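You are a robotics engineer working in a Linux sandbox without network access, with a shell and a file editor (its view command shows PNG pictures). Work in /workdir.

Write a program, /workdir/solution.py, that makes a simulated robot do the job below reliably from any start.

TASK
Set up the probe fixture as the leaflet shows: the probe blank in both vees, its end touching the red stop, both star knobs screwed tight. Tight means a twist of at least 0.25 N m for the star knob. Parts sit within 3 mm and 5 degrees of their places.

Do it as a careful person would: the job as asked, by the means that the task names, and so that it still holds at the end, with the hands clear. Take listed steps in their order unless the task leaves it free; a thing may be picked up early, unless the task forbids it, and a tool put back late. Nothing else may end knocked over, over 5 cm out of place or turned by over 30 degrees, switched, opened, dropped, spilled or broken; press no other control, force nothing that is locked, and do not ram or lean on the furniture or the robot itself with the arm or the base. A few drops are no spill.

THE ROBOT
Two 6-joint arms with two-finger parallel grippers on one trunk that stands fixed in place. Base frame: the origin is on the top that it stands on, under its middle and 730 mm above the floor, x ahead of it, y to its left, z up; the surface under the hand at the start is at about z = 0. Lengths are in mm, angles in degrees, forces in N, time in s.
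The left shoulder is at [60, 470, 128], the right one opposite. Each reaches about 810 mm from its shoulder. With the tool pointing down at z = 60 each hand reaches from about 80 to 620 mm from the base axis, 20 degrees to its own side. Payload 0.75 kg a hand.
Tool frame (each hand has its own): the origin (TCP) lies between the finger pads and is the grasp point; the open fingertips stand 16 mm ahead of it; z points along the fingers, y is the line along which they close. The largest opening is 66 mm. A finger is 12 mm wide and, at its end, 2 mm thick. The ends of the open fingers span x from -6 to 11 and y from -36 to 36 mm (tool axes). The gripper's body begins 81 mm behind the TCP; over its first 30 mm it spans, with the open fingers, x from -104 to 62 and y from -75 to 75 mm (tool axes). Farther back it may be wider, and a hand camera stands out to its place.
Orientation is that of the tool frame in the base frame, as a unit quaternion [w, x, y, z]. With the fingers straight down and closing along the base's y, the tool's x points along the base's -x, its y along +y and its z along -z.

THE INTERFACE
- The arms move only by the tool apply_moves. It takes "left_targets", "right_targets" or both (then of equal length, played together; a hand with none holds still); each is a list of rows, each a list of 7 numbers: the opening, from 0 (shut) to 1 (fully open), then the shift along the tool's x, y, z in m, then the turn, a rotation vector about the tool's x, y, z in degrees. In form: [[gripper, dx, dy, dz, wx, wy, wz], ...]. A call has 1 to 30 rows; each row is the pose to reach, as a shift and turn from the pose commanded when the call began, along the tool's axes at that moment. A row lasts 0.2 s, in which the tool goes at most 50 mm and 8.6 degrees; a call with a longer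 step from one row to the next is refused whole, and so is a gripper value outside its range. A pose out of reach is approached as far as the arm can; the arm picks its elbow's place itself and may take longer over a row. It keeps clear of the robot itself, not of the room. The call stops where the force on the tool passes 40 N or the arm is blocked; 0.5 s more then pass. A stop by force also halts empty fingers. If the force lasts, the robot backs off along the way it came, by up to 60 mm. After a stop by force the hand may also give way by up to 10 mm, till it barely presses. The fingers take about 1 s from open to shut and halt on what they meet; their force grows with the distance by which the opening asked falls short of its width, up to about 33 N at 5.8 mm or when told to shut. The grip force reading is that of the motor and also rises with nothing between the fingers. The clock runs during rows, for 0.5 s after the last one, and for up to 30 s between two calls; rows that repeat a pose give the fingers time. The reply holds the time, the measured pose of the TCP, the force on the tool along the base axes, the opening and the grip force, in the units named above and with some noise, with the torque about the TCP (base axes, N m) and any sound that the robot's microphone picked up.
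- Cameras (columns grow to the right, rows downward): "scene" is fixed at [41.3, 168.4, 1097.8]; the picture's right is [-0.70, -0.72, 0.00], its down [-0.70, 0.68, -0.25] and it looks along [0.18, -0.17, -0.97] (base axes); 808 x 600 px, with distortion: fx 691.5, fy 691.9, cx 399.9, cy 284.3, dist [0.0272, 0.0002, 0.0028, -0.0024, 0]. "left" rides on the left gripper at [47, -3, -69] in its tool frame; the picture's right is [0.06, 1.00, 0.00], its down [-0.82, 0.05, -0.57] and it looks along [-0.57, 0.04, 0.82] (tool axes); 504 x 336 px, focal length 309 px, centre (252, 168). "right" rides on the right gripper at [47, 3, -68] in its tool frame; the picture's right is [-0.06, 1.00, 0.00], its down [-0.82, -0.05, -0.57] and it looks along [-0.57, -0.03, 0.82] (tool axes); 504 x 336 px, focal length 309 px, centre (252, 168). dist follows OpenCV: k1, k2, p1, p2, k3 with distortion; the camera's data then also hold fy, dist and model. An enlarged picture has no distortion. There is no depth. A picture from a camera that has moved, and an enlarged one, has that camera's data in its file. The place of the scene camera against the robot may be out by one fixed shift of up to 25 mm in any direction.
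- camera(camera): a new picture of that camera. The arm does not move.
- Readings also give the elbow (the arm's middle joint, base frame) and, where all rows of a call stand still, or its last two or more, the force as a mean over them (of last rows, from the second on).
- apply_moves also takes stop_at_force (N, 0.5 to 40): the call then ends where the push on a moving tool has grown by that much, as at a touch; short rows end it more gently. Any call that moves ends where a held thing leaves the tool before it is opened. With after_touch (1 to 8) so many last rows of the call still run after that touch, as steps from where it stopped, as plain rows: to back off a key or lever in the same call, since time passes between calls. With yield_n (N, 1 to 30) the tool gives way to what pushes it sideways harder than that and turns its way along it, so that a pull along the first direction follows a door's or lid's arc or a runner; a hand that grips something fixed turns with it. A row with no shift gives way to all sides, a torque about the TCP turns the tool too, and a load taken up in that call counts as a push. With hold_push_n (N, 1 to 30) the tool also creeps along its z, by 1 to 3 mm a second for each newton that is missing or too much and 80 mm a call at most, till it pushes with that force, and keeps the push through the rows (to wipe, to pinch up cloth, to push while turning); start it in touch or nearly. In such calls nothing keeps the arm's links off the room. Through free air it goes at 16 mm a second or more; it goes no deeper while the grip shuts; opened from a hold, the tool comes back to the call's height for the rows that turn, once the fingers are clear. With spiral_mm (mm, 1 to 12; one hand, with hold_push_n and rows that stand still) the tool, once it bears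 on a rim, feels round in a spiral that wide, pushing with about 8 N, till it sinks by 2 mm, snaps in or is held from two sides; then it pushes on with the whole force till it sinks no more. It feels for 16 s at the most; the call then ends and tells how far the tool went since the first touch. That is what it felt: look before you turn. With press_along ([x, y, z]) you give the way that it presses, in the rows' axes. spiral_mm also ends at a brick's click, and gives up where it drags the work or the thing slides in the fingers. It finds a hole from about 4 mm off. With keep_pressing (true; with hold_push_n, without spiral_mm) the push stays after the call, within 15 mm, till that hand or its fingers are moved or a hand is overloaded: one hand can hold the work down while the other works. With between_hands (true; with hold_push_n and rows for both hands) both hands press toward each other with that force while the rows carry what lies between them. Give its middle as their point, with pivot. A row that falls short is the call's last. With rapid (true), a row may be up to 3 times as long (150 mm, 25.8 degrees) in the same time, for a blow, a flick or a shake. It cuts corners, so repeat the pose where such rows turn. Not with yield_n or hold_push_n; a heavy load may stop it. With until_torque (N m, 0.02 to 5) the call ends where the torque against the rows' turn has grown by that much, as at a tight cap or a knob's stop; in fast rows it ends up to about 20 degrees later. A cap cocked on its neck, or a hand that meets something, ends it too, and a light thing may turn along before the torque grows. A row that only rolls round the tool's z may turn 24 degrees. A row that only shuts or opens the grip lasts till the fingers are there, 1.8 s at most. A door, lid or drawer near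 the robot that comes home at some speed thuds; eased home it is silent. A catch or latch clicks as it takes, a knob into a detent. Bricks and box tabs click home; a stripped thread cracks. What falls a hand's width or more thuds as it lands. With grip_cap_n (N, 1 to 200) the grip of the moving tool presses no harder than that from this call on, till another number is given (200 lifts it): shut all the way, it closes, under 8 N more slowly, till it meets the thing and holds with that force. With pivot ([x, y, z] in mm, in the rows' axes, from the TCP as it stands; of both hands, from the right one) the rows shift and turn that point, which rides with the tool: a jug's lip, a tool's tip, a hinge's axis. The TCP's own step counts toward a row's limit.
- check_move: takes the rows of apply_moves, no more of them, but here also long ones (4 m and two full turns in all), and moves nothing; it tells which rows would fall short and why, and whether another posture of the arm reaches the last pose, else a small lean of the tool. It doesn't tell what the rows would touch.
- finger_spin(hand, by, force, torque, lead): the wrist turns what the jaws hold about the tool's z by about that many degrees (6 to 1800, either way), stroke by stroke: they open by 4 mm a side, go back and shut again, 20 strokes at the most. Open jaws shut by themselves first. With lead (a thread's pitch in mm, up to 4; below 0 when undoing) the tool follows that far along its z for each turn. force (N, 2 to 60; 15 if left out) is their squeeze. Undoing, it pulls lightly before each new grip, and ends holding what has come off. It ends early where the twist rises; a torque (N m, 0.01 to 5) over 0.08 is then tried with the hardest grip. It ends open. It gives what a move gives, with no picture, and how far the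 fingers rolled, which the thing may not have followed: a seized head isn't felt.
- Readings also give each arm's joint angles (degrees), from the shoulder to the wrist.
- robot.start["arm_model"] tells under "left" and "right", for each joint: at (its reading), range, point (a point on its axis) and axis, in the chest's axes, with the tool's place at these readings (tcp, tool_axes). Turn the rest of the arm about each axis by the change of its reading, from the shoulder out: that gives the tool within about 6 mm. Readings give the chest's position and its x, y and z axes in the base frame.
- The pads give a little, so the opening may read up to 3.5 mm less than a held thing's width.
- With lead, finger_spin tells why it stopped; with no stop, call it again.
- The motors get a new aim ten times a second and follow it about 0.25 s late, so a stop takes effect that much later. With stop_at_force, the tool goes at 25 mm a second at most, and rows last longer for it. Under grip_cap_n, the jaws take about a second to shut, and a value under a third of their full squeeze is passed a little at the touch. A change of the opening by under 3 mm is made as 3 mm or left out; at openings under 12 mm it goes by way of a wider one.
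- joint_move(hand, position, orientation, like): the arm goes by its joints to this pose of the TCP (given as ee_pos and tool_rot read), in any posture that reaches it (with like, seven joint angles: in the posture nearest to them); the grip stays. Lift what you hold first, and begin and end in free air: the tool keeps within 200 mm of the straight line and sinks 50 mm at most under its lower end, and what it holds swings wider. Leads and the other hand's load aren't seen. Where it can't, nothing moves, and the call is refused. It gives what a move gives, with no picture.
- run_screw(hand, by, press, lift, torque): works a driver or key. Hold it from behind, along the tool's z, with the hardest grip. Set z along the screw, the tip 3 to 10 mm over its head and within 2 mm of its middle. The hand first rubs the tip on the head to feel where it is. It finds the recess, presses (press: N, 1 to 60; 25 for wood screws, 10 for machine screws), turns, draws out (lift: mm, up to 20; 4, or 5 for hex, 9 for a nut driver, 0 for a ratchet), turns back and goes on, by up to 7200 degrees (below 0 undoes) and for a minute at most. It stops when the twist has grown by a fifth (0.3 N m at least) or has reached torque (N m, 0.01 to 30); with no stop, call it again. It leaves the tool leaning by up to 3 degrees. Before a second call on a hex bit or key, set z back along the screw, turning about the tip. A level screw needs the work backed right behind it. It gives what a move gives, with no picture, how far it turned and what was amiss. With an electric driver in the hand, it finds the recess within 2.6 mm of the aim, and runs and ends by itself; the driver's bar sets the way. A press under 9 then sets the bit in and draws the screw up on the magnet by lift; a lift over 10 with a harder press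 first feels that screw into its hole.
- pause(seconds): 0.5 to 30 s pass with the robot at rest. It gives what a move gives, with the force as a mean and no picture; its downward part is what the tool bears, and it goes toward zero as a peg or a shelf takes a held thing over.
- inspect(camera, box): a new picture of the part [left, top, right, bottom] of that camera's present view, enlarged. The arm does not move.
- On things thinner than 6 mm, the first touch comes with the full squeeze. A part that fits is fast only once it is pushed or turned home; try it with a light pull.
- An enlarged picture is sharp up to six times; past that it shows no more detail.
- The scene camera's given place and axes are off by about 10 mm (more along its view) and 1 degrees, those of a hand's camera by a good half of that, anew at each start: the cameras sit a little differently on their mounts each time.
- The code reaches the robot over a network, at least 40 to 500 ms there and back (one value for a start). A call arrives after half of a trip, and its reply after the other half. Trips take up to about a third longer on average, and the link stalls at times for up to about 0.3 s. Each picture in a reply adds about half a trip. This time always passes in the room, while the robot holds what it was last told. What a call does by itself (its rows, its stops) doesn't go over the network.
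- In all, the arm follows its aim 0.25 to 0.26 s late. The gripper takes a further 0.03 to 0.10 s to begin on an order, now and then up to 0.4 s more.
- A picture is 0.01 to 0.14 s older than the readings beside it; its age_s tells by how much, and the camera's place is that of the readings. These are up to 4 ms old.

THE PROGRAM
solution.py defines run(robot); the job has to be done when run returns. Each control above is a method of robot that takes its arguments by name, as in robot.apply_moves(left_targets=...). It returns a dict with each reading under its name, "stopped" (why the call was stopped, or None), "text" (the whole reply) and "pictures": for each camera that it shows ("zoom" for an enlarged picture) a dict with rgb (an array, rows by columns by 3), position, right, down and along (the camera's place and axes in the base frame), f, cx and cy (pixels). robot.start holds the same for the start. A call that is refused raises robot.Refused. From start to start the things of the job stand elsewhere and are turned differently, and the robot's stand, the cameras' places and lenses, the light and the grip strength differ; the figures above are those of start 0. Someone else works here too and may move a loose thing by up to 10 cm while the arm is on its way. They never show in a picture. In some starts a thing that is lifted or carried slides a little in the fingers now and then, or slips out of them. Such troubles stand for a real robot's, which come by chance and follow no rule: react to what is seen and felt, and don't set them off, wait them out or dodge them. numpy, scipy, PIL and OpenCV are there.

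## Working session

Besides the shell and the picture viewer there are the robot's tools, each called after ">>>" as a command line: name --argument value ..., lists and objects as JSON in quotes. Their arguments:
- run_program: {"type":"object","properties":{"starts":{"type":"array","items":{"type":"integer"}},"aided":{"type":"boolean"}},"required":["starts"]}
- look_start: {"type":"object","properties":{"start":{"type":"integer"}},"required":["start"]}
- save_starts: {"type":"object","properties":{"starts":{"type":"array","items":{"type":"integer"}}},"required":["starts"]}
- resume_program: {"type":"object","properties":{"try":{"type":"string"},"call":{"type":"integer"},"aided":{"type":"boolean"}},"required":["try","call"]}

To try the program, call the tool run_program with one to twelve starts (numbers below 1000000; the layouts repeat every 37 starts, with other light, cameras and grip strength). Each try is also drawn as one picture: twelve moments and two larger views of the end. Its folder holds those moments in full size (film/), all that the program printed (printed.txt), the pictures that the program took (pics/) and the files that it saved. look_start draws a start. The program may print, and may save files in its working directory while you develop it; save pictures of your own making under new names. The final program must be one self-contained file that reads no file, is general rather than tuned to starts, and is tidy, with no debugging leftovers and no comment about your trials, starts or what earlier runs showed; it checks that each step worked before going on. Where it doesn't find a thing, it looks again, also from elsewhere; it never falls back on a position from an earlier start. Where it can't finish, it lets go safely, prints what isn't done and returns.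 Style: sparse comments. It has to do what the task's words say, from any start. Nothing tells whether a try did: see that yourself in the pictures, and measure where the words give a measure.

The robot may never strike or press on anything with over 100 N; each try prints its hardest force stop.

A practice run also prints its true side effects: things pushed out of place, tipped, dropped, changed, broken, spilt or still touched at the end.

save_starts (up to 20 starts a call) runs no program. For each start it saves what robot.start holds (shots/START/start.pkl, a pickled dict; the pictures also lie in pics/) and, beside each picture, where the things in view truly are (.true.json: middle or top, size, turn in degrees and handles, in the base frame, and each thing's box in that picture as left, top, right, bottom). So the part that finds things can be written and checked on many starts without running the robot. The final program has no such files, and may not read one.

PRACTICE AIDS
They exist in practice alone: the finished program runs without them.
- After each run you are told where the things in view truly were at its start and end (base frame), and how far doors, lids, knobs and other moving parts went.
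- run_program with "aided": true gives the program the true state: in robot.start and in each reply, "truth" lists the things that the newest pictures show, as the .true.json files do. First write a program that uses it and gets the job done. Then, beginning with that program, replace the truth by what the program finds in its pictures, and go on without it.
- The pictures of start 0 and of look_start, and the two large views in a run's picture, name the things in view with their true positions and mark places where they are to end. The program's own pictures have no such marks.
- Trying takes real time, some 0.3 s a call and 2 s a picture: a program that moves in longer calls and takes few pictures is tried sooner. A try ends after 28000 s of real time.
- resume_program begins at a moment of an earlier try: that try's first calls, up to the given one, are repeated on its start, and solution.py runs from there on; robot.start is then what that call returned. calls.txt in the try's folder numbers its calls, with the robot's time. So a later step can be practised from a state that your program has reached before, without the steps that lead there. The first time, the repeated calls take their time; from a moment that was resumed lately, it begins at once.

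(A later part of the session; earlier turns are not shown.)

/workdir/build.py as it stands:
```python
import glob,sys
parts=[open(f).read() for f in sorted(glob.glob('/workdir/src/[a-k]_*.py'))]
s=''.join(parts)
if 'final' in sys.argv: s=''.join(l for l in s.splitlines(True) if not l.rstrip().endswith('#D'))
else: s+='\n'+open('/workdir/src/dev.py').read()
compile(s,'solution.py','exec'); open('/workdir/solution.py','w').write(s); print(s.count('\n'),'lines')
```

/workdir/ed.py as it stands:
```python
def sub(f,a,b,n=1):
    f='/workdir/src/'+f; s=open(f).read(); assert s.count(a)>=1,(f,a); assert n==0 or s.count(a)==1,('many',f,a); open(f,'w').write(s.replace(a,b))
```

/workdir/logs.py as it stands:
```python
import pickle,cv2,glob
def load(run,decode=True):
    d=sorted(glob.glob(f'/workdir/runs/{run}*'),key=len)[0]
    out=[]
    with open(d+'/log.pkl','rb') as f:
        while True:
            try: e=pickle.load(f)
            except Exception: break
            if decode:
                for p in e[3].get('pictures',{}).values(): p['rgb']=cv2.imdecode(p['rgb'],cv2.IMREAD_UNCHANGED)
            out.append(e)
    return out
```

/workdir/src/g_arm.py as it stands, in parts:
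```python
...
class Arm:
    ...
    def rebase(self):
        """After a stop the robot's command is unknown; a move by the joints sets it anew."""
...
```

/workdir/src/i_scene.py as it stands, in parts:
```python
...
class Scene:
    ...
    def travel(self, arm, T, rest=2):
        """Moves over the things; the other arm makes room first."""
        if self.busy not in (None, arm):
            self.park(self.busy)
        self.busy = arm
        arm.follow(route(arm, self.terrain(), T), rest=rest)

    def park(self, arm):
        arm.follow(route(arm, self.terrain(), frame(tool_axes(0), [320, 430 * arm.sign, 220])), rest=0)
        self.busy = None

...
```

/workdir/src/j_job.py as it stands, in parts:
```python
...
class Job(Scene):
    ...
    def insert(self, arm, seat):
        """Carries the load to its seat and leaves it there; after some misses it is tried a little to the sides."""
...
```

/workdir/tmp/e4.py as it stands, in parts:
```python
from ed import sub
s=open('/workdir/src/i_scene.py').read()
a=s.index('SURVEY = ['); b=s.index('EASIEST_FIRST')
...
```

```bash
cd /workdir && awk -F'|' '($1>=307 && $1<=395) || ($1>=816 && $1<=897)' runs/020_start8/log.txt | grep -v "plate agr" | cut -c1-130
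```

```text
307|544 examine height setter [ 336.82 -151.76   26.34] moved [-0.19 -0.5  -0.07] tilt 0 score 0.77 T1
307|544 plan height setter right cost 1.9 tilts 30 30  [220.1  177.47  10.  ]
310|549   near 40 [-0.07  0.07 -0.12] share 0.65
313|552   near 14 [ 0.03 -0.04 -0.05] share 0.55
315|556   at grasp [ 0.59 -0.89  0.75] opening 38
316|557   shut w 22.8 off 0.5 [ 0.07  0.   -0.1 ]
318|559   gauge 0 [0.59 0.59 0.59] [ 1.    0.34 -0.97] [-0.73  1.25  0.42] w 22.8
321|564   gauge 0 [0.57 0.57 0.63] [0.18 0.12 0.7 ] [-0.38  0.73  0.22] w 22.8
324|568   over [ 0.18 -0.72 -0.41]
325|570   in [0.38 1.89 4.71] [0.3, -1.7, 4.7]
326|572   in [0.34 2.05 4.78] [0.7, -1.3, 6.5]
326|572   missed
330|575   gauge 0 [0.64 0.64 0.64] [-0.14 -0.1   0.82] [0.   0.48 0.  ] w 22.8
333|579   over [ 0.45  0.45 -1.24]
334|581   in [0.31 1.52 3.28] [-0.4, -2.5, 5.8]
335|582   in [0.26 2.01 3.19] [-1.2, -2.9, 8.3]
335|582   missed
339|586   gauge 9 [0.54 0.61 0.61] [ 1.09 -0.18 -0.79] [ 0.42  3.6  -0.28] w 22.8
342|590   over [ 0.17 -1.76 -2.27]
344|593   over [0.46 1.17 2.49]
346|596   over [ 1.12 -0.47 -0.75]
347|597   in [0.49 0.13 2.75] [-2.0, -7.6, 5.9]
348|599   in [0.35 1.54 2.86] [-1.5, -1.7, 10.4]
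348|599   missed
352|602   gauge 0 [0.61 0.61 0.64] [ 1.6  -0.21 -0.36] [ 0.4   2.71 -0.3 ] w 22.8
355|606   over [0.96 0.33 0.19]
357|609   over [-0.15  0.37  0.15]
358|611   in [-0.33  0.76  4.26] [-1.8, -8.9, 7.1]
359|613   in [-0.28  1.29  4.17] [-1.7, -3.3, 9.5]
359|613   missed
363|616   gauge 0 [0.6  0.6  0.63] [ 0.43 -0.05 -0.22] [ 0.14  1.07 -0.12] w 22.8
366|620   over [-0.11 -0.62  0.67]
367|622   in [-0.09 -0.3   3.67] [-0.9, -5.1, 6.9]
368|624   in [0.22 0.13 3.68] [-1.9, -6.1, 7.7]
368|624   missed
372|627   gauge 0 [0.63 0.63 0.67] [ 0.12 -0.08  0.12] [ 0.09 -0.04 -0.09] w 22.8
375|631   over [-0.38  0.4   0.35]
376|633   in [0.62 0.89 1.88] [1.4, 5.0, 2.3]
377|634   down 0 5 [0.78 0.83 3.99] [0.3, 2.6, 2.1]
379|637   down 2.5 10 [ 0.72 -0.19  1.76] [-1.0, -3.7, -0.2]
380|638   down 2.5 5 [0.65 0.53 3.84] [0.7, -0.1, 0.9]
382|641   down -2.5 10 [0.9  1.2  2.83] [-1.7, -6.7, -1.1]
384|644   down 5 10 [-0.27  2.    3.66] [-0.1, 3.0, -0.2]
386|646   down -5 10 [0.44 0.21 1.16] [0.3, 1.7, 3.7]
387|648   down -5 5 [0.63 0.64 2.46] [1.2, 1.8, 1.8]
388|650   down -5 -1 [0.74 0.77 3.58] [0.9, 4.2, 1.8]
390|651   gauge 0 [0.61 0.61 0.65] [ 0.27  0.03 -0.4 ] [-0.06  0.83  0.04] w 22.8
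395|660   seated height setter [0.12 0.14 0.08] tilt 0.6 [0.82 0.8  0.62 0.49 0.37 0.82]
816|1369 examine star knob [ 343.75 -375.97   20.95] moved [ 1.43 -0.02 -0.56] tilt 0 score 0.64 T85
816|1369 plan star knob right cost 2.3 tilts 30 30  [366.33 124.59  68.  ]
819|1376   near 40 [-0.11  0.17  0.04] share 0.65
822|1380   near 14 [-0.17  0.16 -0.35] share 0.76
824|1383   at grasp [1.33 0.08 0.51] opening 54
825|1384   shut w 38.8 off 1.4 [ 0.38  0.   -0.27]
827|1387   gauge 0 [0.87 0.87 0.87] [0.22 0.01 0.06] [-0.36  0.07  0.35] w 38.8
830|1392   gauge 0 [0.87 0.87 0.87] [0.18 0.11 0.03] [-0.23  0.07  0.2 ] w 38.8
833|1396   over [ 4.23  1.92 -0.09]
835|1399   over [2.83 0.95 0.11]
837|1402   over [1.88 2.07 3.81]
838|1404   in [1.91 2.31 4.49] [3.8, 9.7, 0.9]
839|1405   in [1.18 1.12 3.96] [4.3, 7.7, 2.0]
839|1405   missed
843|1408   gauge 0 [0.87 0.87 0.87] [ 0.02  0.06 -0.03] [-0.06  0.01  0.1 ] w 38.8
846|1413   over [1.29 2.21 2.12]
848|1416   over [1.43 2.56 7.29]
850|1419   over [0.75 1.79 5.3 ]
851|1421   in [1.77 3.73 9.39] [1.5, 2.8, -0.4]
852|1423   in [2.61 2.98 6.23] [0.7, 3.3, 0.0]
852|1423   missed
856|1426   gauge 0 [0.87 0.87 0.87] [-0.02 -0.01  0.03] [ 0.03 -0.   -0.01] w 38.8
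859|1431   over [1.28 1.24 3.27]
861|1434   over [2.05 1.94 6.26]
863|1436   over [1.52 2.03 4.4 ]
864|1438   in [1.52 1.97 5.18] [3.3, 7.7, 0.2]
865|1440   in [1.17 1.84 4.66] [-1.1, -1.5, -2.4]
865|1440   missed
869|1443   gauge 0 [0.87 0.87 0.87] [ 0.01 -0.   -0.03] [ 0.    0.02 -0.03] w 38.8
872|1448   over [1.27 1.22 0.7 ]
874|1451   over [1.05 0.71 3.61]
876|1454   over [0.81 0.91 0.61]
877|1455   in [0.68 1.32 4.81] [3.3, 6.3, -0.6]
878|1457   in [0.82 1.55 4.77] [4.5, 8.0, 0.4]
878|1457   missed
882|1460   gauge 0 [0.86 0.86 0.87] [-0.01  0.01  0.03] [ 0.04 -0.02  0.06] w 38.8
885|1464   over [0.65 1.08 0.11]
887|1467   over [0.55 1.38 1.19]
889|1470   over [ 0.87 -1.36 -4.97]
890|1471   in [ 0.63 -1.27 -1.48] [-0.5, -0.6, 7.6]
891|1473   down 0 -1 [ 0.6  -1.3   1.42] [-3.3, -8.2, 10.2]
892|1473   gauge 0 [0.83 0.83 0.83] [-0.26 -0.02  0.25] [ 0.15 -1.04 -0.  ] w 38.8
897|1482   seated star knob [ 0.09  0.27 -0.09] tilt 0.6 [0.91 0.91 0.9  0.9  0.48 0.91]
897|1482 tighten left 300 [ -47.06   24.23   83.42   -0.99   75.85 -147.1 ]
```

```bash
cd /workdir && cat > tmp/mvs.py <<'EOF'
import sys; sys.path.insert(0,'/workdir')
import numpy as np; np.set_printoptions(suppress=True,linewidth=250,precision=2)
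from logs import load
L=load(sys.argv[1],False); a,b=int(sys.argv[2]),int(sys.argv[3]); last=None
for n,name,kw,r in L:
    if not a<=n<=b: continue
    if name=='apply_moves': last=r
    if name=='note:move':
        s=kw['side']; print(n,'q',kw['target'].round(0),'err',kw['q']-kw['target'],'lag',(kw['q']-kw['aim'])[:3],'way',kw['way'][:3],bool(kw['free']),'F',last[s+'_ft_force'], 'LEANT' if 'lean' in last['text'] else '')
EOF
python tmp/mvs.py 020_start8 826 892
```

```text
826 q [  6. -17. 143.  36.  35. -71.] err [ 0.06 -0.33  0.27  0.09 -0.34 -0.14] lag [0.51 1.21 0.96] way [ 0. -1. -1.] True F [0.8, 0.3, -3.8] 
828 q [65. 50. 38. -5. 61.  5.] err [-0.8   2.37 -4.37  0.25  2.1  -0.98] lag [-0.49  2.84 -3.56] way [ 1.  1. -1.] True F [-2.0, -3.7, -0.6] 
832 q [65. 49. 40. -5. 59.  5.] err [-0.4   1.74 -3.05  0.21  1.68 -0.43] lag [-0.24  4.92 -3.24] way [ 1. -1.  1.] True F [4.3, 7.9, 0.9] 
833 q [65. 49. 41. -5. 57.  5.] err [-0.21  1.48 -2.79 -0.08  1.35 -0.01] lag [-0.15  4.78 -3.1 ] way [ 1. -1.  1.] True F [4.2, 9.7, 0.6] 
834 q [65. 49. 40. -5. 59.  5.] err [-0.27  1.36 -2.11  0.29  1.12 -0.55] lag [-0.26  4.76 -2.51] way [ 1. -1.  1.] True F [0.9, 2.0, -2.0] 
835 q [65. 49. 41. -5. 57.  5.] err [-0.15  1.06 -2.09 -0.03  1.2  -0.37] lag [-0.19  4.53 -2.55] way [ 1. -1.  1.] True F [3.4, 7.3, -0.6] 
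836 q [65. 49. 40. -5. 59.  5.] err [-0.1   0.86 -0.89 -0.    0.54 -0.18] lag [-0.16  4.4  -1.42] way [ 1. -1.  1.] True F [-1.3, -0.9, -2.8] 
837 q [65. 49. 41. -5. 57.  5.] err [-0.09  0.79 -2.16  0.14  1.18 -0.34] lag [-0.17  4.38 -2.74] way [ 1. -1.  1.] True F [4.8, 7.6, 0.8] 
838 q [65. 49. 42. -5. 56.  5.] err [-0.01  0.71 -2.11 -0.13  1.13  0.22] lag [ 0.03  4.35 -2.73] way [ 0. -1.  1.] False F [3.8, 9.7, 0.9] 
839 q [65. 50. 43. -5. 56.  5.] err [-0.01 -0.08 -0.82 -0.09  0.44 -0.08] lag [ 0.03  3.56 -1.44] way [ 0. -1.  1.] False F [4.3, 7.7, 2.0] 
840 q [65. 49. 40. -5. 58.  5.] err [-0.03 -0.05 -2.06  0.03  0.96 -0.07] lag [ 0.01  2.31 -1.8 ] way [ 0. -0. -1.] False F [-3.3, -7.3, -2.4] 
841 q [65. 50. 38. -5. 61.  5.] err [-0.08  0.17 -0.7  -0.01  0.65 -0.11] lag [-0.04  1.26 -0.89] way [0. 1. 0.] True F [-2.6, -7.5, -2.6] 
845 q [65. 49. 40. -5. 59.  5.] err [-0.06  0.28 -2.22  0.    1.03 -0.07] lag [-0.15  3.95 -2.84] way [ 1. -1.  1.] True F [2.2, 4.0, 0.7] 
846 q [65. 49. 41. -5. 57.  5.] err [-0.04  0.41 -1.05  0.12  0.21 -0.32] lag [-0.01  4.12 -1.73] way [ 0. -1.  1.] True F [4.1, 9.4, 0.5] 
847 q [65. 49. 40. -5. 59.  5.] err [ 0.07  0.2  -1.51 -0.27  0.69  0.54] lag [-0.04  3.96 -1.36] way [ 1. -1. -1.] True F [-0.1, 0.4, -3.4] 
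848 q [65. 49. 41. -5. 57.  5.] err [-0.05  0.07 -1.24  0.16  0.38 -0.22] lag [ 0.14  3.85 -2.03] way [-1. -1.  1.] True F [3.7, 7.5, 1.0] 
849 q [65. 49. 40. -5. 59.  5.] err [-0.06  0.03 -1.63  0.12  0.37 -0.27] lag [-0.02  3.83 -1.58] way [ 0. -1. -1.] True F [3.0, 7.6, -0.5] 
850 q [65. 49. 41. -5. 57.  5.] err [-0.    0.15 -1.14  0.08  0.55 -0.19] lag [-0.11  2.67 -2.01] way [ 1. -0.  1.] True F [-2.2, -5.7, -2.2] 
851 q [65. 49. 42. -5. 56.  5.] err [-0.04  0.09 -1.58  0.16  0.41  0.12] lag [ 0.    3.89 -2.49] way [-0. -1.  1.] False F [1.5, 2.8, -0.4] 
852 q [65. 49. 43. -5. 56.  5.] err [-0.01 -0.17 -0.83 -0.25 -0.19 -0.02] lag [-0.12  3.63 -1.75] way [ 1. -1.  1.] False F [0.7, 3.3, 0.0] 
853 q [65. 49. 40. -5. 57.  5.] err [ 0.02  0.13 -1.97 -0.03  0.89 -0.02] lag [ 0.06  2.66 -2.  ] way [ 0. -0. -1.] False F [-3.0, -5.8, -2.4] 
854 q [65. 50. 38. -5. 61.  5.] err [-0.03  1.15 -2.79  0.15  1.1   0.07] lag [ 0.01  2.4  -2.82] way [-0.  1. -1.] True F [-1.7, -4.0, -0.4] 
858 q [65. 49. 40. -5. 59.  5.] err [ 0.02  0.1  -0.43 -0.28 -0.35  0.26] lag [ 0.06  3.95 -1.39] way [-0. -1.  1.] True F [4.8, 9.1, 0.8] 
859 q [65. 49. 41. -5. 57.  5.] err [-0.05  0.05 -0.56 -0.02  0.07  0.09] lag [-0.01  3.91 -1.57] way [ 0. -1.  1.] True F [0.2, 0.5, -2.1] 
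860 q [65. 49. 40. -5. 59.  5.] err [-0.08 -0.02 -1.27  0.06  0.24 -0.2 ] lag [-0.18  2.57 -1.45] way [ 1. -0. -1.] True F [-2.3, -5.0, -1.3] 
861 q [65. 49. 41. -5. 57.  5.] err [-0.07  0.1  -1.14 -0.06  0.36  0.17] lag [-0.04  2.7  -2.24] way [0. 0. 1.] True F [0.8, 1.7, 0.0] 
862 q [65. 49. 40. -5. 59.  5.] err [-0.12 -0.15 -0.55  0.07 -0.39 -0.25] lag [-0.24  3.72 -0.81] way [ 1. -1. -1.] True F [0.8, 3.7, -0.9] 
863 q [65. 49. 41. -5. 57.  5.] err [-0.07  0.48 -1.62  0.15  0.78 -0.19] lag [-0.22  1.78 -2.79] way [1. 1. 1.] True F [0.7, 1.6, 1.4] 
864 q [65. 49. 42. -5. 56.  5.] err [ 0.    0.21 -1.21 -0.15  0.5   0.19] lag [-0.01  4.11 -2.42] way [ 0. -1.  1.] False F [3.3, 7.7, 0.2] 
865 q [65. 49. 43. -5. 56.  5.] err [-0.01 -0.11 -0.82 -0.05  0.27  0.19] lag [-0.02  3.78 -2.03] way [ 0. -1.  1.] False F [-1.1, -1.5, -2.4] 
866 q [65. 49. 40. -5. 58.  5.] err [-0.04 -0.1  -1.24 -0.02  0.39 -0.04] lag [-0.05  2.53 -1.58] way [ 0. -0. -1.] False F [-2.6, -6.3, -1.3] 
867 q [65. 50. 38. -5. 61.  5.] err [-0.    0.08 -0.62 -0.09  0.01  0.14] lag [-0.16  1.43 -0.95] way [ 1.  1. -1.] True F [-4.5, -8.6, -1.1] 
871 q [65. 50. 40. -5. 59.  5.] err [-0.06  0.05 -0.2   0.02 -0.37 -0.11] lag [ 0.07  2.69 -1.45] way [-1. -0.  1.] True F [2.6, 5.5, 1.2] 
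872 q [65. 50. 41. -5. 57.  5.] err [-0.04 -0.04  0.12 -0.05 -0.58  0.05] lag [-0.06  3.87 -1.16] way [ 0. -1.  1.] True F [4.0, 9.7, -0.8] 
873 q [65. 50. 40. -5. 59.  5.] err [-0.09 -0.07 -0.77  0.09  0.15 -0.03] lag [-0.25  2.56 -1.17] way [ 1.  0. -1.] True F [-1.8, -5.8, -1.4] 
874 q [65. 50. 41. -5. 57.  5.] err [-0.05 -0.11 -0.33 -0.03  0.05  0.11] lag [-0.08  2.52 -1.63] way [0. 0. 1.] True F [2.4, 4.4, 1.1] 
875 q [65. 50. 40. -5. 59.  5.] err [ 0.02  0.26 -0.12 -0.15 -0.49  0.16] lag [-0.16  1.62 -0.59] way [ 1.  1. -1.] True F [-3.3, -6.8, -1.8] 
876 q [65. 50. 41. -5. 57.  5.] err [-0.01  0.3  -0.65 -0.03  0.24 -0.15] lag [-0.05  4.24 -2.  ] way [ 0. -1.  1.] True F [3.3, 8.8, 0.6] 
877 q [65. 50. 42. -5. 56.  5.] err [-0.02  0.2  -1.21  0.06  0.77  0.18] lag [-0.05  4.18 -2.6 ] way [ 0. -1.  1.] False F [3.3, 6.3, -0.6] 
878 q [65. 50. 43. -5. 56.  5.] err [-0.   -0.49 -0.07 -0.   -0.29 -0.03] lag [-0.04  3.49 -1.46] way [-0. -1.  1.] False F [4.5, 8.0, 0.4] 
879 q [65. 49. 40. -5. 58.  5.] err [ 0.01 -0.1  -0.96 -0.09  0.27  0.05] lag [-0.02  2.61 -1.48] way [ 0. -0. -1.] False F [-2.7, -5.6, -2.8] 
880 q [65. 49. 38. -5. 61.  5.] err [ 0.12  0.84 -1.84 -0.05  0.86  0.23] lag [-0.06  2.29 -2.36] way [ 1.  1. -1.] True F [1.6, -0.6, -0.3] 
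884 q [65. 50. 39. -5. 59.  5.] err [ 0.03 -0.07  0.   -0.06  0.02  0.25] lag [ 0.02  3.96 -1.42] way [-0. -1.  1.] True F [4.5, 9.3, 0.4] 
885 q [65. 50. 41. -5. 58.  5.] err [ 0.01  0.49 -0.94 -0.07  0.46  0.09] lag [-0.    1.98 -2.37] way [-0.  1.  1.] True F [-1.4, -2.2, 1.4] 
886 q [65. 50. 39. -5. 59.  5.] err [ 0.    0.37 -1.61 -0.03  0.58  0.07] lag [-0.01  4.43 -2.21] way [ 0. -1. -1.] True F [0.0, -1.7, -1.5] 
887 q [65. 50. 41. -5. 58.  5.] err [ 0.03  0.24 -0.58 -0.09  0.1   0.13] lag [ 0.02  4.34 -2.09] way [-0. -1.  1.] True F [4.5, 10.0, -0.1] 
888 q [65. 50. 39. -5. 59.  5.] err [ 0.06 -0.07 -0.13  0.08 -0.13 -0.24] lag [ 0.05  4.06 -0.81] way [-0. -1. -1.] True F [0.6, -0.5, -1.8] 
889 q [65. 50. 41. -5. 58.  5.] err [-0.15 -0.07  1.02  0.05 -0.79  0.17] lag [-0.02  2.79 -0.53] way [-1.  0.  1.] True F [1.3, 3.4, -0.7] 
890 q [65. 50. 42. -5. 56.  5.] err [-0.15 -0.12  0.46  0.17 -0.21  0.04] lag [-0.33  1.48 -1.06] way [1. 1. 1.] False F [-0.5, -0.6, 7.6] 
891 q [65. 50. 43. -5. 56.  5.] err [-0.04  0.14 -0.66 -0.16  0.91  0.13] lag [-0.22  1.74 -1.75] way [1. 1. 0.] False F [-3.3, -8.2, 10.2] 
```

```bash
cd /workdir && python tmp/mvs.py 020_start8 756 828 | cut -c1-150; awk -F'|' '($1>=790 && $1<=812)' runs/020_start8/log.txt | cut -c1-150; grep -c "REBASE" runs/0{18,20}_*/log.txt | grep -v ":0"
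```

```text
756 q [ 11. -18. 110.  -2.  86.  10.] err [ 0.58  0.4  -0.54  0.12 -0.08  0.65] lag [ 0.76  1.76 -0.53] way [-1. -1.  1.] False F [2.9, 0.8, 1.4] 
757 q [ -55.    7.  100.   -1.   76. -147.] err [ 0.33  0.37 -0.1  -0.43 -0.57  0.63] lag [0.59 0.55 0.67] way [-1.  1. -1.] True F [-1.4, 3.4, -1.3] 
760 q [ -55.   10.  104.   -1.   70. -147.] err [ 0.24 -0.56  0.17 -0.45 -0.03  0.68] lag [ 0.63 -0.21 -0.06] way [-1.  1.  1.] False F [0.4, -1.0, 1.
761 q [ -55.   10.  105.   -1.   69. -147.] err [-0.23 -0.44  0.17 -0.02 -0.08 -0.5 ] lag [ 0.16 -0.09 -0.06] way [-1.  1.  1.] False F [-0.2, -0.5, 1
766 q [ -55.   10.  105.   -1.   69. -147.] err [ 0.03 -0.03  0.3  -0.27  0.15  0.21] lag [0.11 1.25 1.03] way [ 1.  0. -1.] False F [-1.3, 1.4, -2.0]
771 q [ -55.   10.  105.   -1.   69. -147.] err [ 0.09 -0.03  0.02 -0.31 -0.09  0.02] lag [0.48 1.26 0.27] way [-1.  0. -0.] False F [1.8, -2.1, -0.5]
776 q [ -55.   10.  105.   -1.   69. -147.] err [-0.09 -0.07  0.11 -0.04 -0.07 -0.13] lag [-0.01  1.22  0.84] way [ 1.  0. -1.] False F [-0.6, -0.4, -
781 q [ -55.   10.  105.   -1.   69. -147.] err [ 0.24 -0.12  0.37 -0.47 -0.11  0.23] lag [0.62 1.17 0.13] way [-1. -0.  1.] False F [2.6, -2.9, 0.2] 
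786 q [ -55.   10.  105.   -1.   69. -147.] err [ 0.16 -0.07  0.23 -0.37  0.03  0.41] lag [0.24 0.28 0.96] way [ 1.  1. -1.] False F [-1.4, 2.8, -1.4]
791 q [ -55.   10.  105.   -1.   69. -147.] err [ 0.02 -0.09 -0.11 -0.13  0.08  0.03] lag [0.26 2.14 0.14] way [ 0. -1.  0.] False F [2.0, -2.0, -1.7]
796 q [ -55.   10.  105.   -1.   68. -147.] err [ 0.02 -0.19 -0.06 -0.39  0.03  0.13] lag [0.26 0.16 0.67] way [-0.  1. -1.] False F [-2.0, 2.5, -0.2]
802 q [ -55.   10.  105.   -1.   69. -147.] err [-0.03 -0.27  0.12 -0.18 -0.06 -0.17] lag [0.05 0.08 0.85] way [ 1.  1. -1.] False F [-1.4, 1.4, 0.3] 
808 q [ -55.    7.  100.   -1.   76. -147.] err [-0.16 -0.45  0.39 -0.23 -0.21 -0.24] lag [0.08 1.75 1.12] way [ 0. -1. -1.] True F [-0.9, 1.4, -2.4] 
810 q [-59.  -2. 111.   5.  65. -30.] err [-0.26 -0.12  0.09 -0.1  -0.11 -0.06] lag [0.13 1.64 0.05] way [-1. -1.  1.] True F [2.1, -3.9, -0.6] 
812 q [ -8. -18. 111.  -1.  91.  -6.] err [-0.4  -0.13 -0.28  0.    0.63 -0.04] lag [-0.46  1.17  0.68] way [ 1. -1. -1.] False F [-0.7, -0.4, -2.7] 
813 q [ 26. -15. 133. -10.  53.  45.] err [-0.11  0.3  -0.83  0.27  0.46 -0.19] lag [-0.2   0.23 -0.82] way [1. 1. 1.] True F [0.0, -0.2, 1.9] 
815 q [ 30.   0. 116. -10.  69. 137.] err [ 0.49  0.25 -0.38 -0.   -0.02  0.47] lag [0.36 0.42 0.34] way [ 1.  1. -1.] True F [-2.5, -2.2, -0.8] 
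817 q [  6. -15. 143.  35.  34. -70.] err [ 0.89  0.02  0.42 -0.08 -1.3   0.5 ] lag [1.16 1.55 0.12] way [-1. -1.  1.] True F [2.6, 1.3, -0.6] 
820 q [  6. -13. 144.  38.  31. -74.] err [ 0.97  0.11 -0.04 -0.3  -0.89  0.87] lag [ 1.37  0.26 -0.2 ] way [-1.  1.  1.] True F [0.3, 0.1, 2.3] 
821 q [  6. -11. 145.  41.  29. -77.] err [ 0.66 -0.02 -0.01  0.02 -0.81  0.38] lag [ 1.15  0.17 -0.18] way [-1.  1.  1.] True F [0.3, 1.1, 1.3] 
823 q [  6.  -9. 147.  48.  27. -85.] err [ 0.39  0.15 -0.21 -0.34 -0.51  0.83] lag [ 0.97  0.35 -0.38] way [-1.  1.  1.] False F [0.4, 0.9, 2.6] 
824 q [  6.  -8. 147.  50.  26. -87.] err [ 0.05 -0.06  0.13  0.93 -0.47 -0.83] lag [ 0.63  0.14 -0.04] way [-1.  1.  1.] False F [0.9, -0.3, 1.7] 
826 q [  6. -17. 143.  36.  35. -71.] err [ 0.06 -0.33  0.27  0.09 -0.34 -0.14] lag [0.51 1.21 0.96] way [ 0. -1. -1.] True F [0.8, 0.3, -3.8] 
828 q [65. 50. 38. -5. 61.  5.] err [-0.8   2.37 -4.37  0.25  2.1  -0.98] lag [-0.49  2.84 -3.56] way [ 1.  1. -1.] True F [-2.0, -3.7, -0.6] 
792|1322   stroke [-0.04 -0.54  1.12] w 38.5 [0.16, 0.24, -0.01] [2.3, -2.2, 0.3]
793|1328     turned 299 False None [0.29, -0.05, 0.04] [5.3, -6.1, -3.9] [ 0.43 -0.55  0.48]
797|1335   stroke [-0.74 -1.    1.56] w 38.8 [-0.11, 0.12, 0.01] [-4.1, 5.9, 0.4]
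798|1338     turned 90 False stopped in row 9 (left hand): the torque grew by the amount asked; the commanded pose is now the measured one [-0.3, -0.0
803|1344   stroke [-0.82 -0.25  1.25] w 38.1 [0.03, -0.16, -0.01] [-2.1, 2.7, 2.5]
804|1350     turned 29 True stopped in row 14 (left hand): the torque grew by the amount asked; the commanded pose is now the measured one [-0.15, -0.
811|1359   seated star knob [-0.09  0.01  0.39] tilt 0.2 [0.85 0.81 0.8  0.85 0.5  0.85]
runs/020_start32/log.txt:1
```

```bash
cd /workdir && cat > tmp/mv2.py <<'EOF'
import sys,glob; sys.path.insert(0,'/workdir')
import numpy as np; np.set_printoptions(suppress=True,linewidth=250,precision=2)
from logs import load
def hist(run):
    out={'left':[],'right':[]}; prev={}
    for n,name,kw,r in load(run,False):
        if name=='joint_move': out[kw['hand']].append((n,None))
        if name=='note:move':
            s=kw['side']
            if s in prev and kw['free'] and np.abs(kw['target']-prev[s]).max()>20: out[s].append((n,kw['q']-kw['target'],kw['target']))
            prev[s]=kw['target']
    return out
if len(sys.argv)==3:
    for e in hist(sys.argv[1])[sys.argv[2]]: print(e[0],'REBASE' if e[1] is None else (e[1],e[2].round(0)))
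else:
    for d in sorted(glob.glob('runs/018_*')+glob.glob('runs/020_*')):
        h=hist(d[5:]); s=d[5:]
        for side in h:
            E=[(e[0],abs(e[1][0])) for e in h[side] if e[1] is not None]
            s+='  '+side[0]+' '+' '.join('%.2f'%np.sqrt(np.mean([v*v for n,v in E if a<=n<a+200] or [0])) for a in range(0,1000,200))
        print(s)
EOF
python tmp/mv2.py 020_start8 right | sed 's/array//g' | cut -c1-120 | tail -62; python tmp/mv2.py
```

```text
64 (([ 0.2 , -0.26,  0.38,  0.05, -0.2 ,  0.3 ]), ([ 75.,  -9., 110.,  -7., 103., -15.]))
66 (([-0.19, -0.29,  0.44,  0.33, -0.09, -0.47]), ([71., -2., 99.,  9., 86., 70.]))
68 (([-0.2 , -0.66,  0.35, -0.11,  0.24, -0.38]), ([45., 16., 76., 10., 91., 75.]))
70 (([ 0.28,  0.29, -1.38, -0.19,  1.  ,  0.61]), ([ 59.,  39.,  38.,   9., 108.,  61.]))
72 (([ 0.22,  0.05,  0.1 ,  0.01, -0.1 ,  0.17]), ([25., 12., 82., 10., 87., 85.]))
74 (([-0.1 ,  0.1 ,  0.  , -0.1 , -0.33,  0.12]), ([ 19.,  12.,  81.,  10.,  84., 108.]))
76 (([ 0.06, -0.21, -0.12, -0.12,  0.18,  0.31]), ([ 64.,  19.,  75.,  12.,  64., 151.]))
78 (([ 0.35,  0.07, -0.46, -0.14,  0.09,  0.48]), ([ 68.,  -7., 105.,   4.,  73., 157.]))
80 (([-0.98,  0.28, -0.65,  0.2 ,  0.33, -0.78]), ([ 14., -11., 109.,   3.,  72., 163.]))
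82 (([ 0.56, -0.25,  0.41, -0.4 , -0.5 ,  0.6 ]), ([ 63.,  35.,  61.,  14.,  56., 147.]))
84 (([-0.15, -0.28,  0.68,  0.41, -0.57, -0.11]), ([ 81.,  46.,  45., -25.,  78.,  67.]))
86 (([-0.18, -0.04,  0.19,  0.32, -0.12, -0.48]), ([ 65.,  30.,  73.,   4.,  52., -14.]))
304 (([ 0.02, -0.16, -0.42,  0.01,  0.31,  0.15]), ([ 48.,   7., 107.,   1.,  55., -14.]))
306 (([ 0.01,  0.1 ,  0.15,  0.13, -0.01, -0.14]), ([  43.,   20.,   87.,    8.,   74., -110.]))
308 (([ 0.12,  0.03,  0.46,  0.19, -0.55, -0.37]), ([ 43.,   5., 119.,  27.,  32., -53.]))
319 (([-0.01,  0.5 , -0.49,  0.13,  0.36,  0.17]), ([78., 49., 49., -4., 50.,  4.]))
394 (([-0.13,  0.2 , -0.58,  0.15,  0.27, -0.37]), ([  85.,   50.,   43.,  -22.,   63., -135.]))
396 (([ 0.17, -0.34,  1.34, -0.29, -0.49,  0.03]), ([ 36.,  22.,  83.,  -7.,  73., -99.]))
398 (([-0.12, -0.31,  0.13,  0.32,  0.21, -0.43]), ([ 28.,   2., 117.,  11.,  36., -27.]))
411 (([-0.07,  0.34, -0.48, -0.27,  0.23,  0.26]), ([58., 54., 34., -0., 71., -3.]))
433 (([ 0.04, -0.01,  0.86, -0.17, -0.57,  0.79]), ([ 68.,  56.,  30., -25.,  82.,  68.]))
435 (([ 0.35, -0.17,  0.6 , -0.1 ,  0.03,  0.42]), ([ 49.,  30.,  71., -12.,  78.,  96.]))
437 (([-0.11,  0.26, -0.18, -0.11,  0.16,  0.09]), ([41., 21., 86., -1., 62., -5.]))
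439 (([-0.23,  0.13, -0.39, -0.07,  0.28, -0.14]), ([ 39.,  16., 102.,  13.,  32., -26.]))
450 (([-0.11,  0.62, -1.16,  0.06,  0.53,  0.05]), ([73., 55., 35., -0., 57., -3.]))
463 (([-0.05,  0.68,  1.73,  0.05, -1.18, -0.19]), ([ 70.,  49.,  44.,  10.,  58., 156.]))
465 (([-0.22,  0.4 , -0.73,  0.19,  0.04, -0.15]), ([ 51.,  20.,  87.,  -7.,  81., 156.]))
467 (([-0.08, -0.2 ,  0.02,  0.17, -0.18, -0.08]), ([ 53.,   6., 108., -13.,  62.,  72.]))
469 (([ 0.05,  0.  , -0.45,  0.09,  0.37,  0.12]), ([ 55.,  38.,  70., -19., 106., -25.]))
482 (([-0.02, -0.74,  1.75,  0.18, -0.85, -0.38]), ([ 62.,  51.,  48.,  12.,  41., 160.]))
499 (([-0.03, -0.3 ,  0.58, -0.02, -0.33,  0.02]), ([ 69.,  43.,  47., -12.,  66.,  26.]))
546 (([-0.06,  0.38, -0.31, -0.01,  0.04, -0.09]), ([ 59.,  -1., 120.,   5.,  51., -36.]))
548 (([-0.02,  0.08, -0.4 , -0.03,  0.45, -0.15]), ([  58.,   13.,  101.,    7.,   70., -126.]))
583 (([ 0.09,  0.14,  0.12,  0.18, -0.37,  0.17]), ([ 48., -13., 133.,   7.,  51., -47.]))
585 (([-0.18, -0.22,  0.19, -0.03, -0.25, -0.11]), ([  50.,    2.,  117.,    6.,   67., -134.]))
598 (([-0.12, -1.02,  0.9 ,  0.18,  0.12, -0.24]), ([ 62.,  50.,  38.,   6.,  62., -15.]))
626 (([ 0.06, -0.24, -0.06,  0.4 ,  0.37, -0.04]), ([  72.,   50.,   38.,  -22.,   68., -135.]))
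628 (([-0.09, -0.83,  0.83,  0.11, -0.39, -0.12]), ([  26.,  -12.,  131.,    5.,   68., -142.]))
630 (([-0.06, -0.27, -0.27, -0.08,  0.54,  0.23]), ([  -0.,  -18.,  141.,   24.,   65., -119.]))
642 REBASE
647 (([-0.38,  0.16, -0.23,  0.31, -0.34, -0.2 ]), ([ 64.,  -8., 134., -28.,  72., -44.]))
649 (([-0.01,  0.1 , -0.08, -0.04,  0.12, -0.  ]), ([ 51.,  -0., 124., -13.,  78., 160.]))
651 (([ 0.03,  0.12,  0.07, -0.04, -0.05,  0.16]), ([ 25., -10., 133.,   8.,  67., -81.]))
662 (([ 0.21,  0.81, -1.25, -0.17,  0.8 ,  0.18]), ([72., 43., 53.,  1., 51., -4.]))
676 (([ 0.13,  0.2 , -0.4 ,  0.09,  0.29, -0.15]), ([ 66.,  44.,  49.,  19.,  64., 136.]))
678 (([ 0.37, -0.56, -0.05,  0.18,  0.43,  0.48]), ([ 54., -10., 128.,  -9.,  68., 146.]))
680 (([-0.42, -0.17,  0.25,  0.18, -0.2 , -0.37]), ([ 41., -15., 132.,  -3.,  66.,  -4.]))
682 (([ 0.23,  0.05, -0.01, -0.3 , -0.09,  0.5 ]), ([  16.,  -13.,  141.,   32.,   61., -118.]))
693 (([-0.04, -0.02, -0.05,  0.05, -0.25, -0.14]), ([ 62.,  50.,  39.,   6.,  60., -15.]))
718 (([-0.11,  0.65, -0.78,  0.16,  0.41,  0.12]), ([  72.,   52.,   33.,  -22.,   71., -136.]))
720 (([ 0.14,  0.03, -0.6 , -0.08,  0.52,  0.16]), ([61., 39., 61., -9., 55., 18.]))
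722 (([-0.12, -0.29,  0.08,  0.15, -0.13,  0.03]), ([ 72.,  51.,  31., -26.,  87.,  70.]))
724 (([ 0.15, -0.36, -0.14,  0.14,  0.42, -0.13]), ([ 24.,  14.,  98., -10.,  73., 131.]))
726 (([ 0.16, -0.23,  0.34, -0.03, -0.37,  0.31]), ([ 20.,   0., 117.,  -9.,  53.,  38.]))
728 (([-0.31, -0.  , -0.05,  0.  ,  0.14, -0.11]), ([ 26.,  -0., 127., -37.,  34.,  68.]))
740 (([-0.05, -0.04, -0.15, -0.28,  0.05, -0.14]), ([72., 46., 44.,  0., 60., -4.]))
754 (([ 0.13, -0.2 ,  0.67, -0.22, -0.18,  0.01]), ([ 66.,  44.,  44.,  18.,  68., 137.]))
813 (([-0.11,  0.3 , -0.83,  0.27,  0.46, -0.19]), ([ 26., -15., 133., -10.,  53.,  45.]))
815 (([ 0.49,  0.25, -0.38, -0.  , -0.02,  0.47]), ([ 30.,   0., 116., -10.,  69., 137.]))
817 (([ 0.89,  0.02,  0.42, -0.08, -1.3 ,  0.5 ]), ([  6., -15., 143.,  35.,  34., -70.]))
828 (([-0.8 ,  2.37, -4.37,  0.25,  2.1 , -0.98]), ([65., 50., 38., -5., 61.,  5.]))
896 (([ 0.17, -0.31,  0.53, -0.31, -0.08,  0.46]), ([ 59.,  46.,  40.,  15.,  67., 146.]))
018_start11  l 0.13 0.10 0.14 0.06 0.00  r 0.14 0.10 0.10 0.09 0.02
018_start16  l 0.16 0.10 0.21 0.25 0.22  r 0.24 0.22 0.17 0.24 0.26
018_start2  l 0.18 0.13 0.11 0.19 0.00  r 0.11 0.15 0.11 0.16 0.16
018_start22  l 0.14 0.15 0.11 0.11 0.08  r 0.21 0.11 0.17 0.17 0.14
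018_start3  l 0.20 0.16 0.12 0.02 0.09  r 0.21 0.27 0.16 0.24 0.00
018_start30  l 0.22 0.16 0.13 0.12 0.13  r 0.16 0.14 0.17 0.16 0.04
018_start31  l 0.19 0.11 0.11 0.00 0.00  r 0.16 0.14 0.18 0.13 0.09
018_start32  l 0.23 0.29 0.25 0.00 0.00  r 0.20 0.00 0.00 0.00 0.00
018_start5  l 0.17 0.15 0.19 0.09 0.06  r 0.19 0.13 0.12 0.19 0.00
018_start6  l 0.16 0.14 0.17 0.10 0.00  r 0.20 0.11 0.20 0.08 0.00
018_start7  l 0.16 0.10 0.13 0.11 0.17  r 0.17 0.14 0.13 0.14 0.00
018_start8  l 0.29 0.19 0.22 0.00 0.00  r 0.31 0.00 0.15 0.00 0.00
020_start12  l 0.18 0.18 0.16 0.22 0.04  r 0.13 0.21 0.21 0.19 0.00
020_start13  l 0.18 0.14 0.11 0.14 0.09  r 0.16 0.19 0.13 0.19 0.34
020_start15  l 0.15 0.16 0.16 0.00 0.00  r 0.23 0.13 0.15 0.17 0.06
020_start17  l 0.17 0.16 0.17 0.18 0.15  r 0.17 0.11 0.13 0.22 0.12
020_start19  l 0.12 0.13 0.10 0.06 0.00  r 0.13 0.11 0.10 0.10 0.00
020_start20  l 0.13 0.13 0.08 0.10 0.02  r 0.17 0.06 0.09 0.11 0.13
020_start23  l 0.17 0.12 0.09 0.00 0.00  r 0.15 0.18 0.15 0.14 0.01
020_start24  l 0.12 0.15 0.18 0.14 0.00  r 0.16 0.17 0.14 0.11 0.14
020_start27  l 0.26 0.19 0.22 0.33 0.12  r 0.26 0.13 0.13 0.20 0.00
020_start32  l 0.20 0.21 0.12 0.22 0.16  r 0.20 0.00 0.18 0.24 0.14
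020_start33  l 0.25 0.13 0.20 0.25 0.26  r 0.17 0.21 0.16 0.14 0.25
020_start8  l 0.26 0.21 0.16 0.33 0.24  r 0.32 0.10 0.14 0.20 0.59
```

```bash
cd /workdir && python - <<'EOF'
from ed import sub
sub('i_scene.py', '''        """Moves over the things; the other arm makes room first."""
        if self.busy not in (None, arm):
            self.park(self.busy)
        self.busy = arm
''', '''        """Moves over the things. The other arm makes room first, and its stops have reset this arm's command too."""
        if self.busy is not arm:
            if self.busy:
                self.park(self.busy)
            arm.rebase()
        self.busy = arm
''')
EOF
python build.py && python lint.py | grep -v "unused local"; rm -rf old/src_run021; cp -r src old/src_run021
```

```text
2299 lines
never read: ['__getattr__', 'better', 'call', 'cover', 'marks', 'shifts']
```

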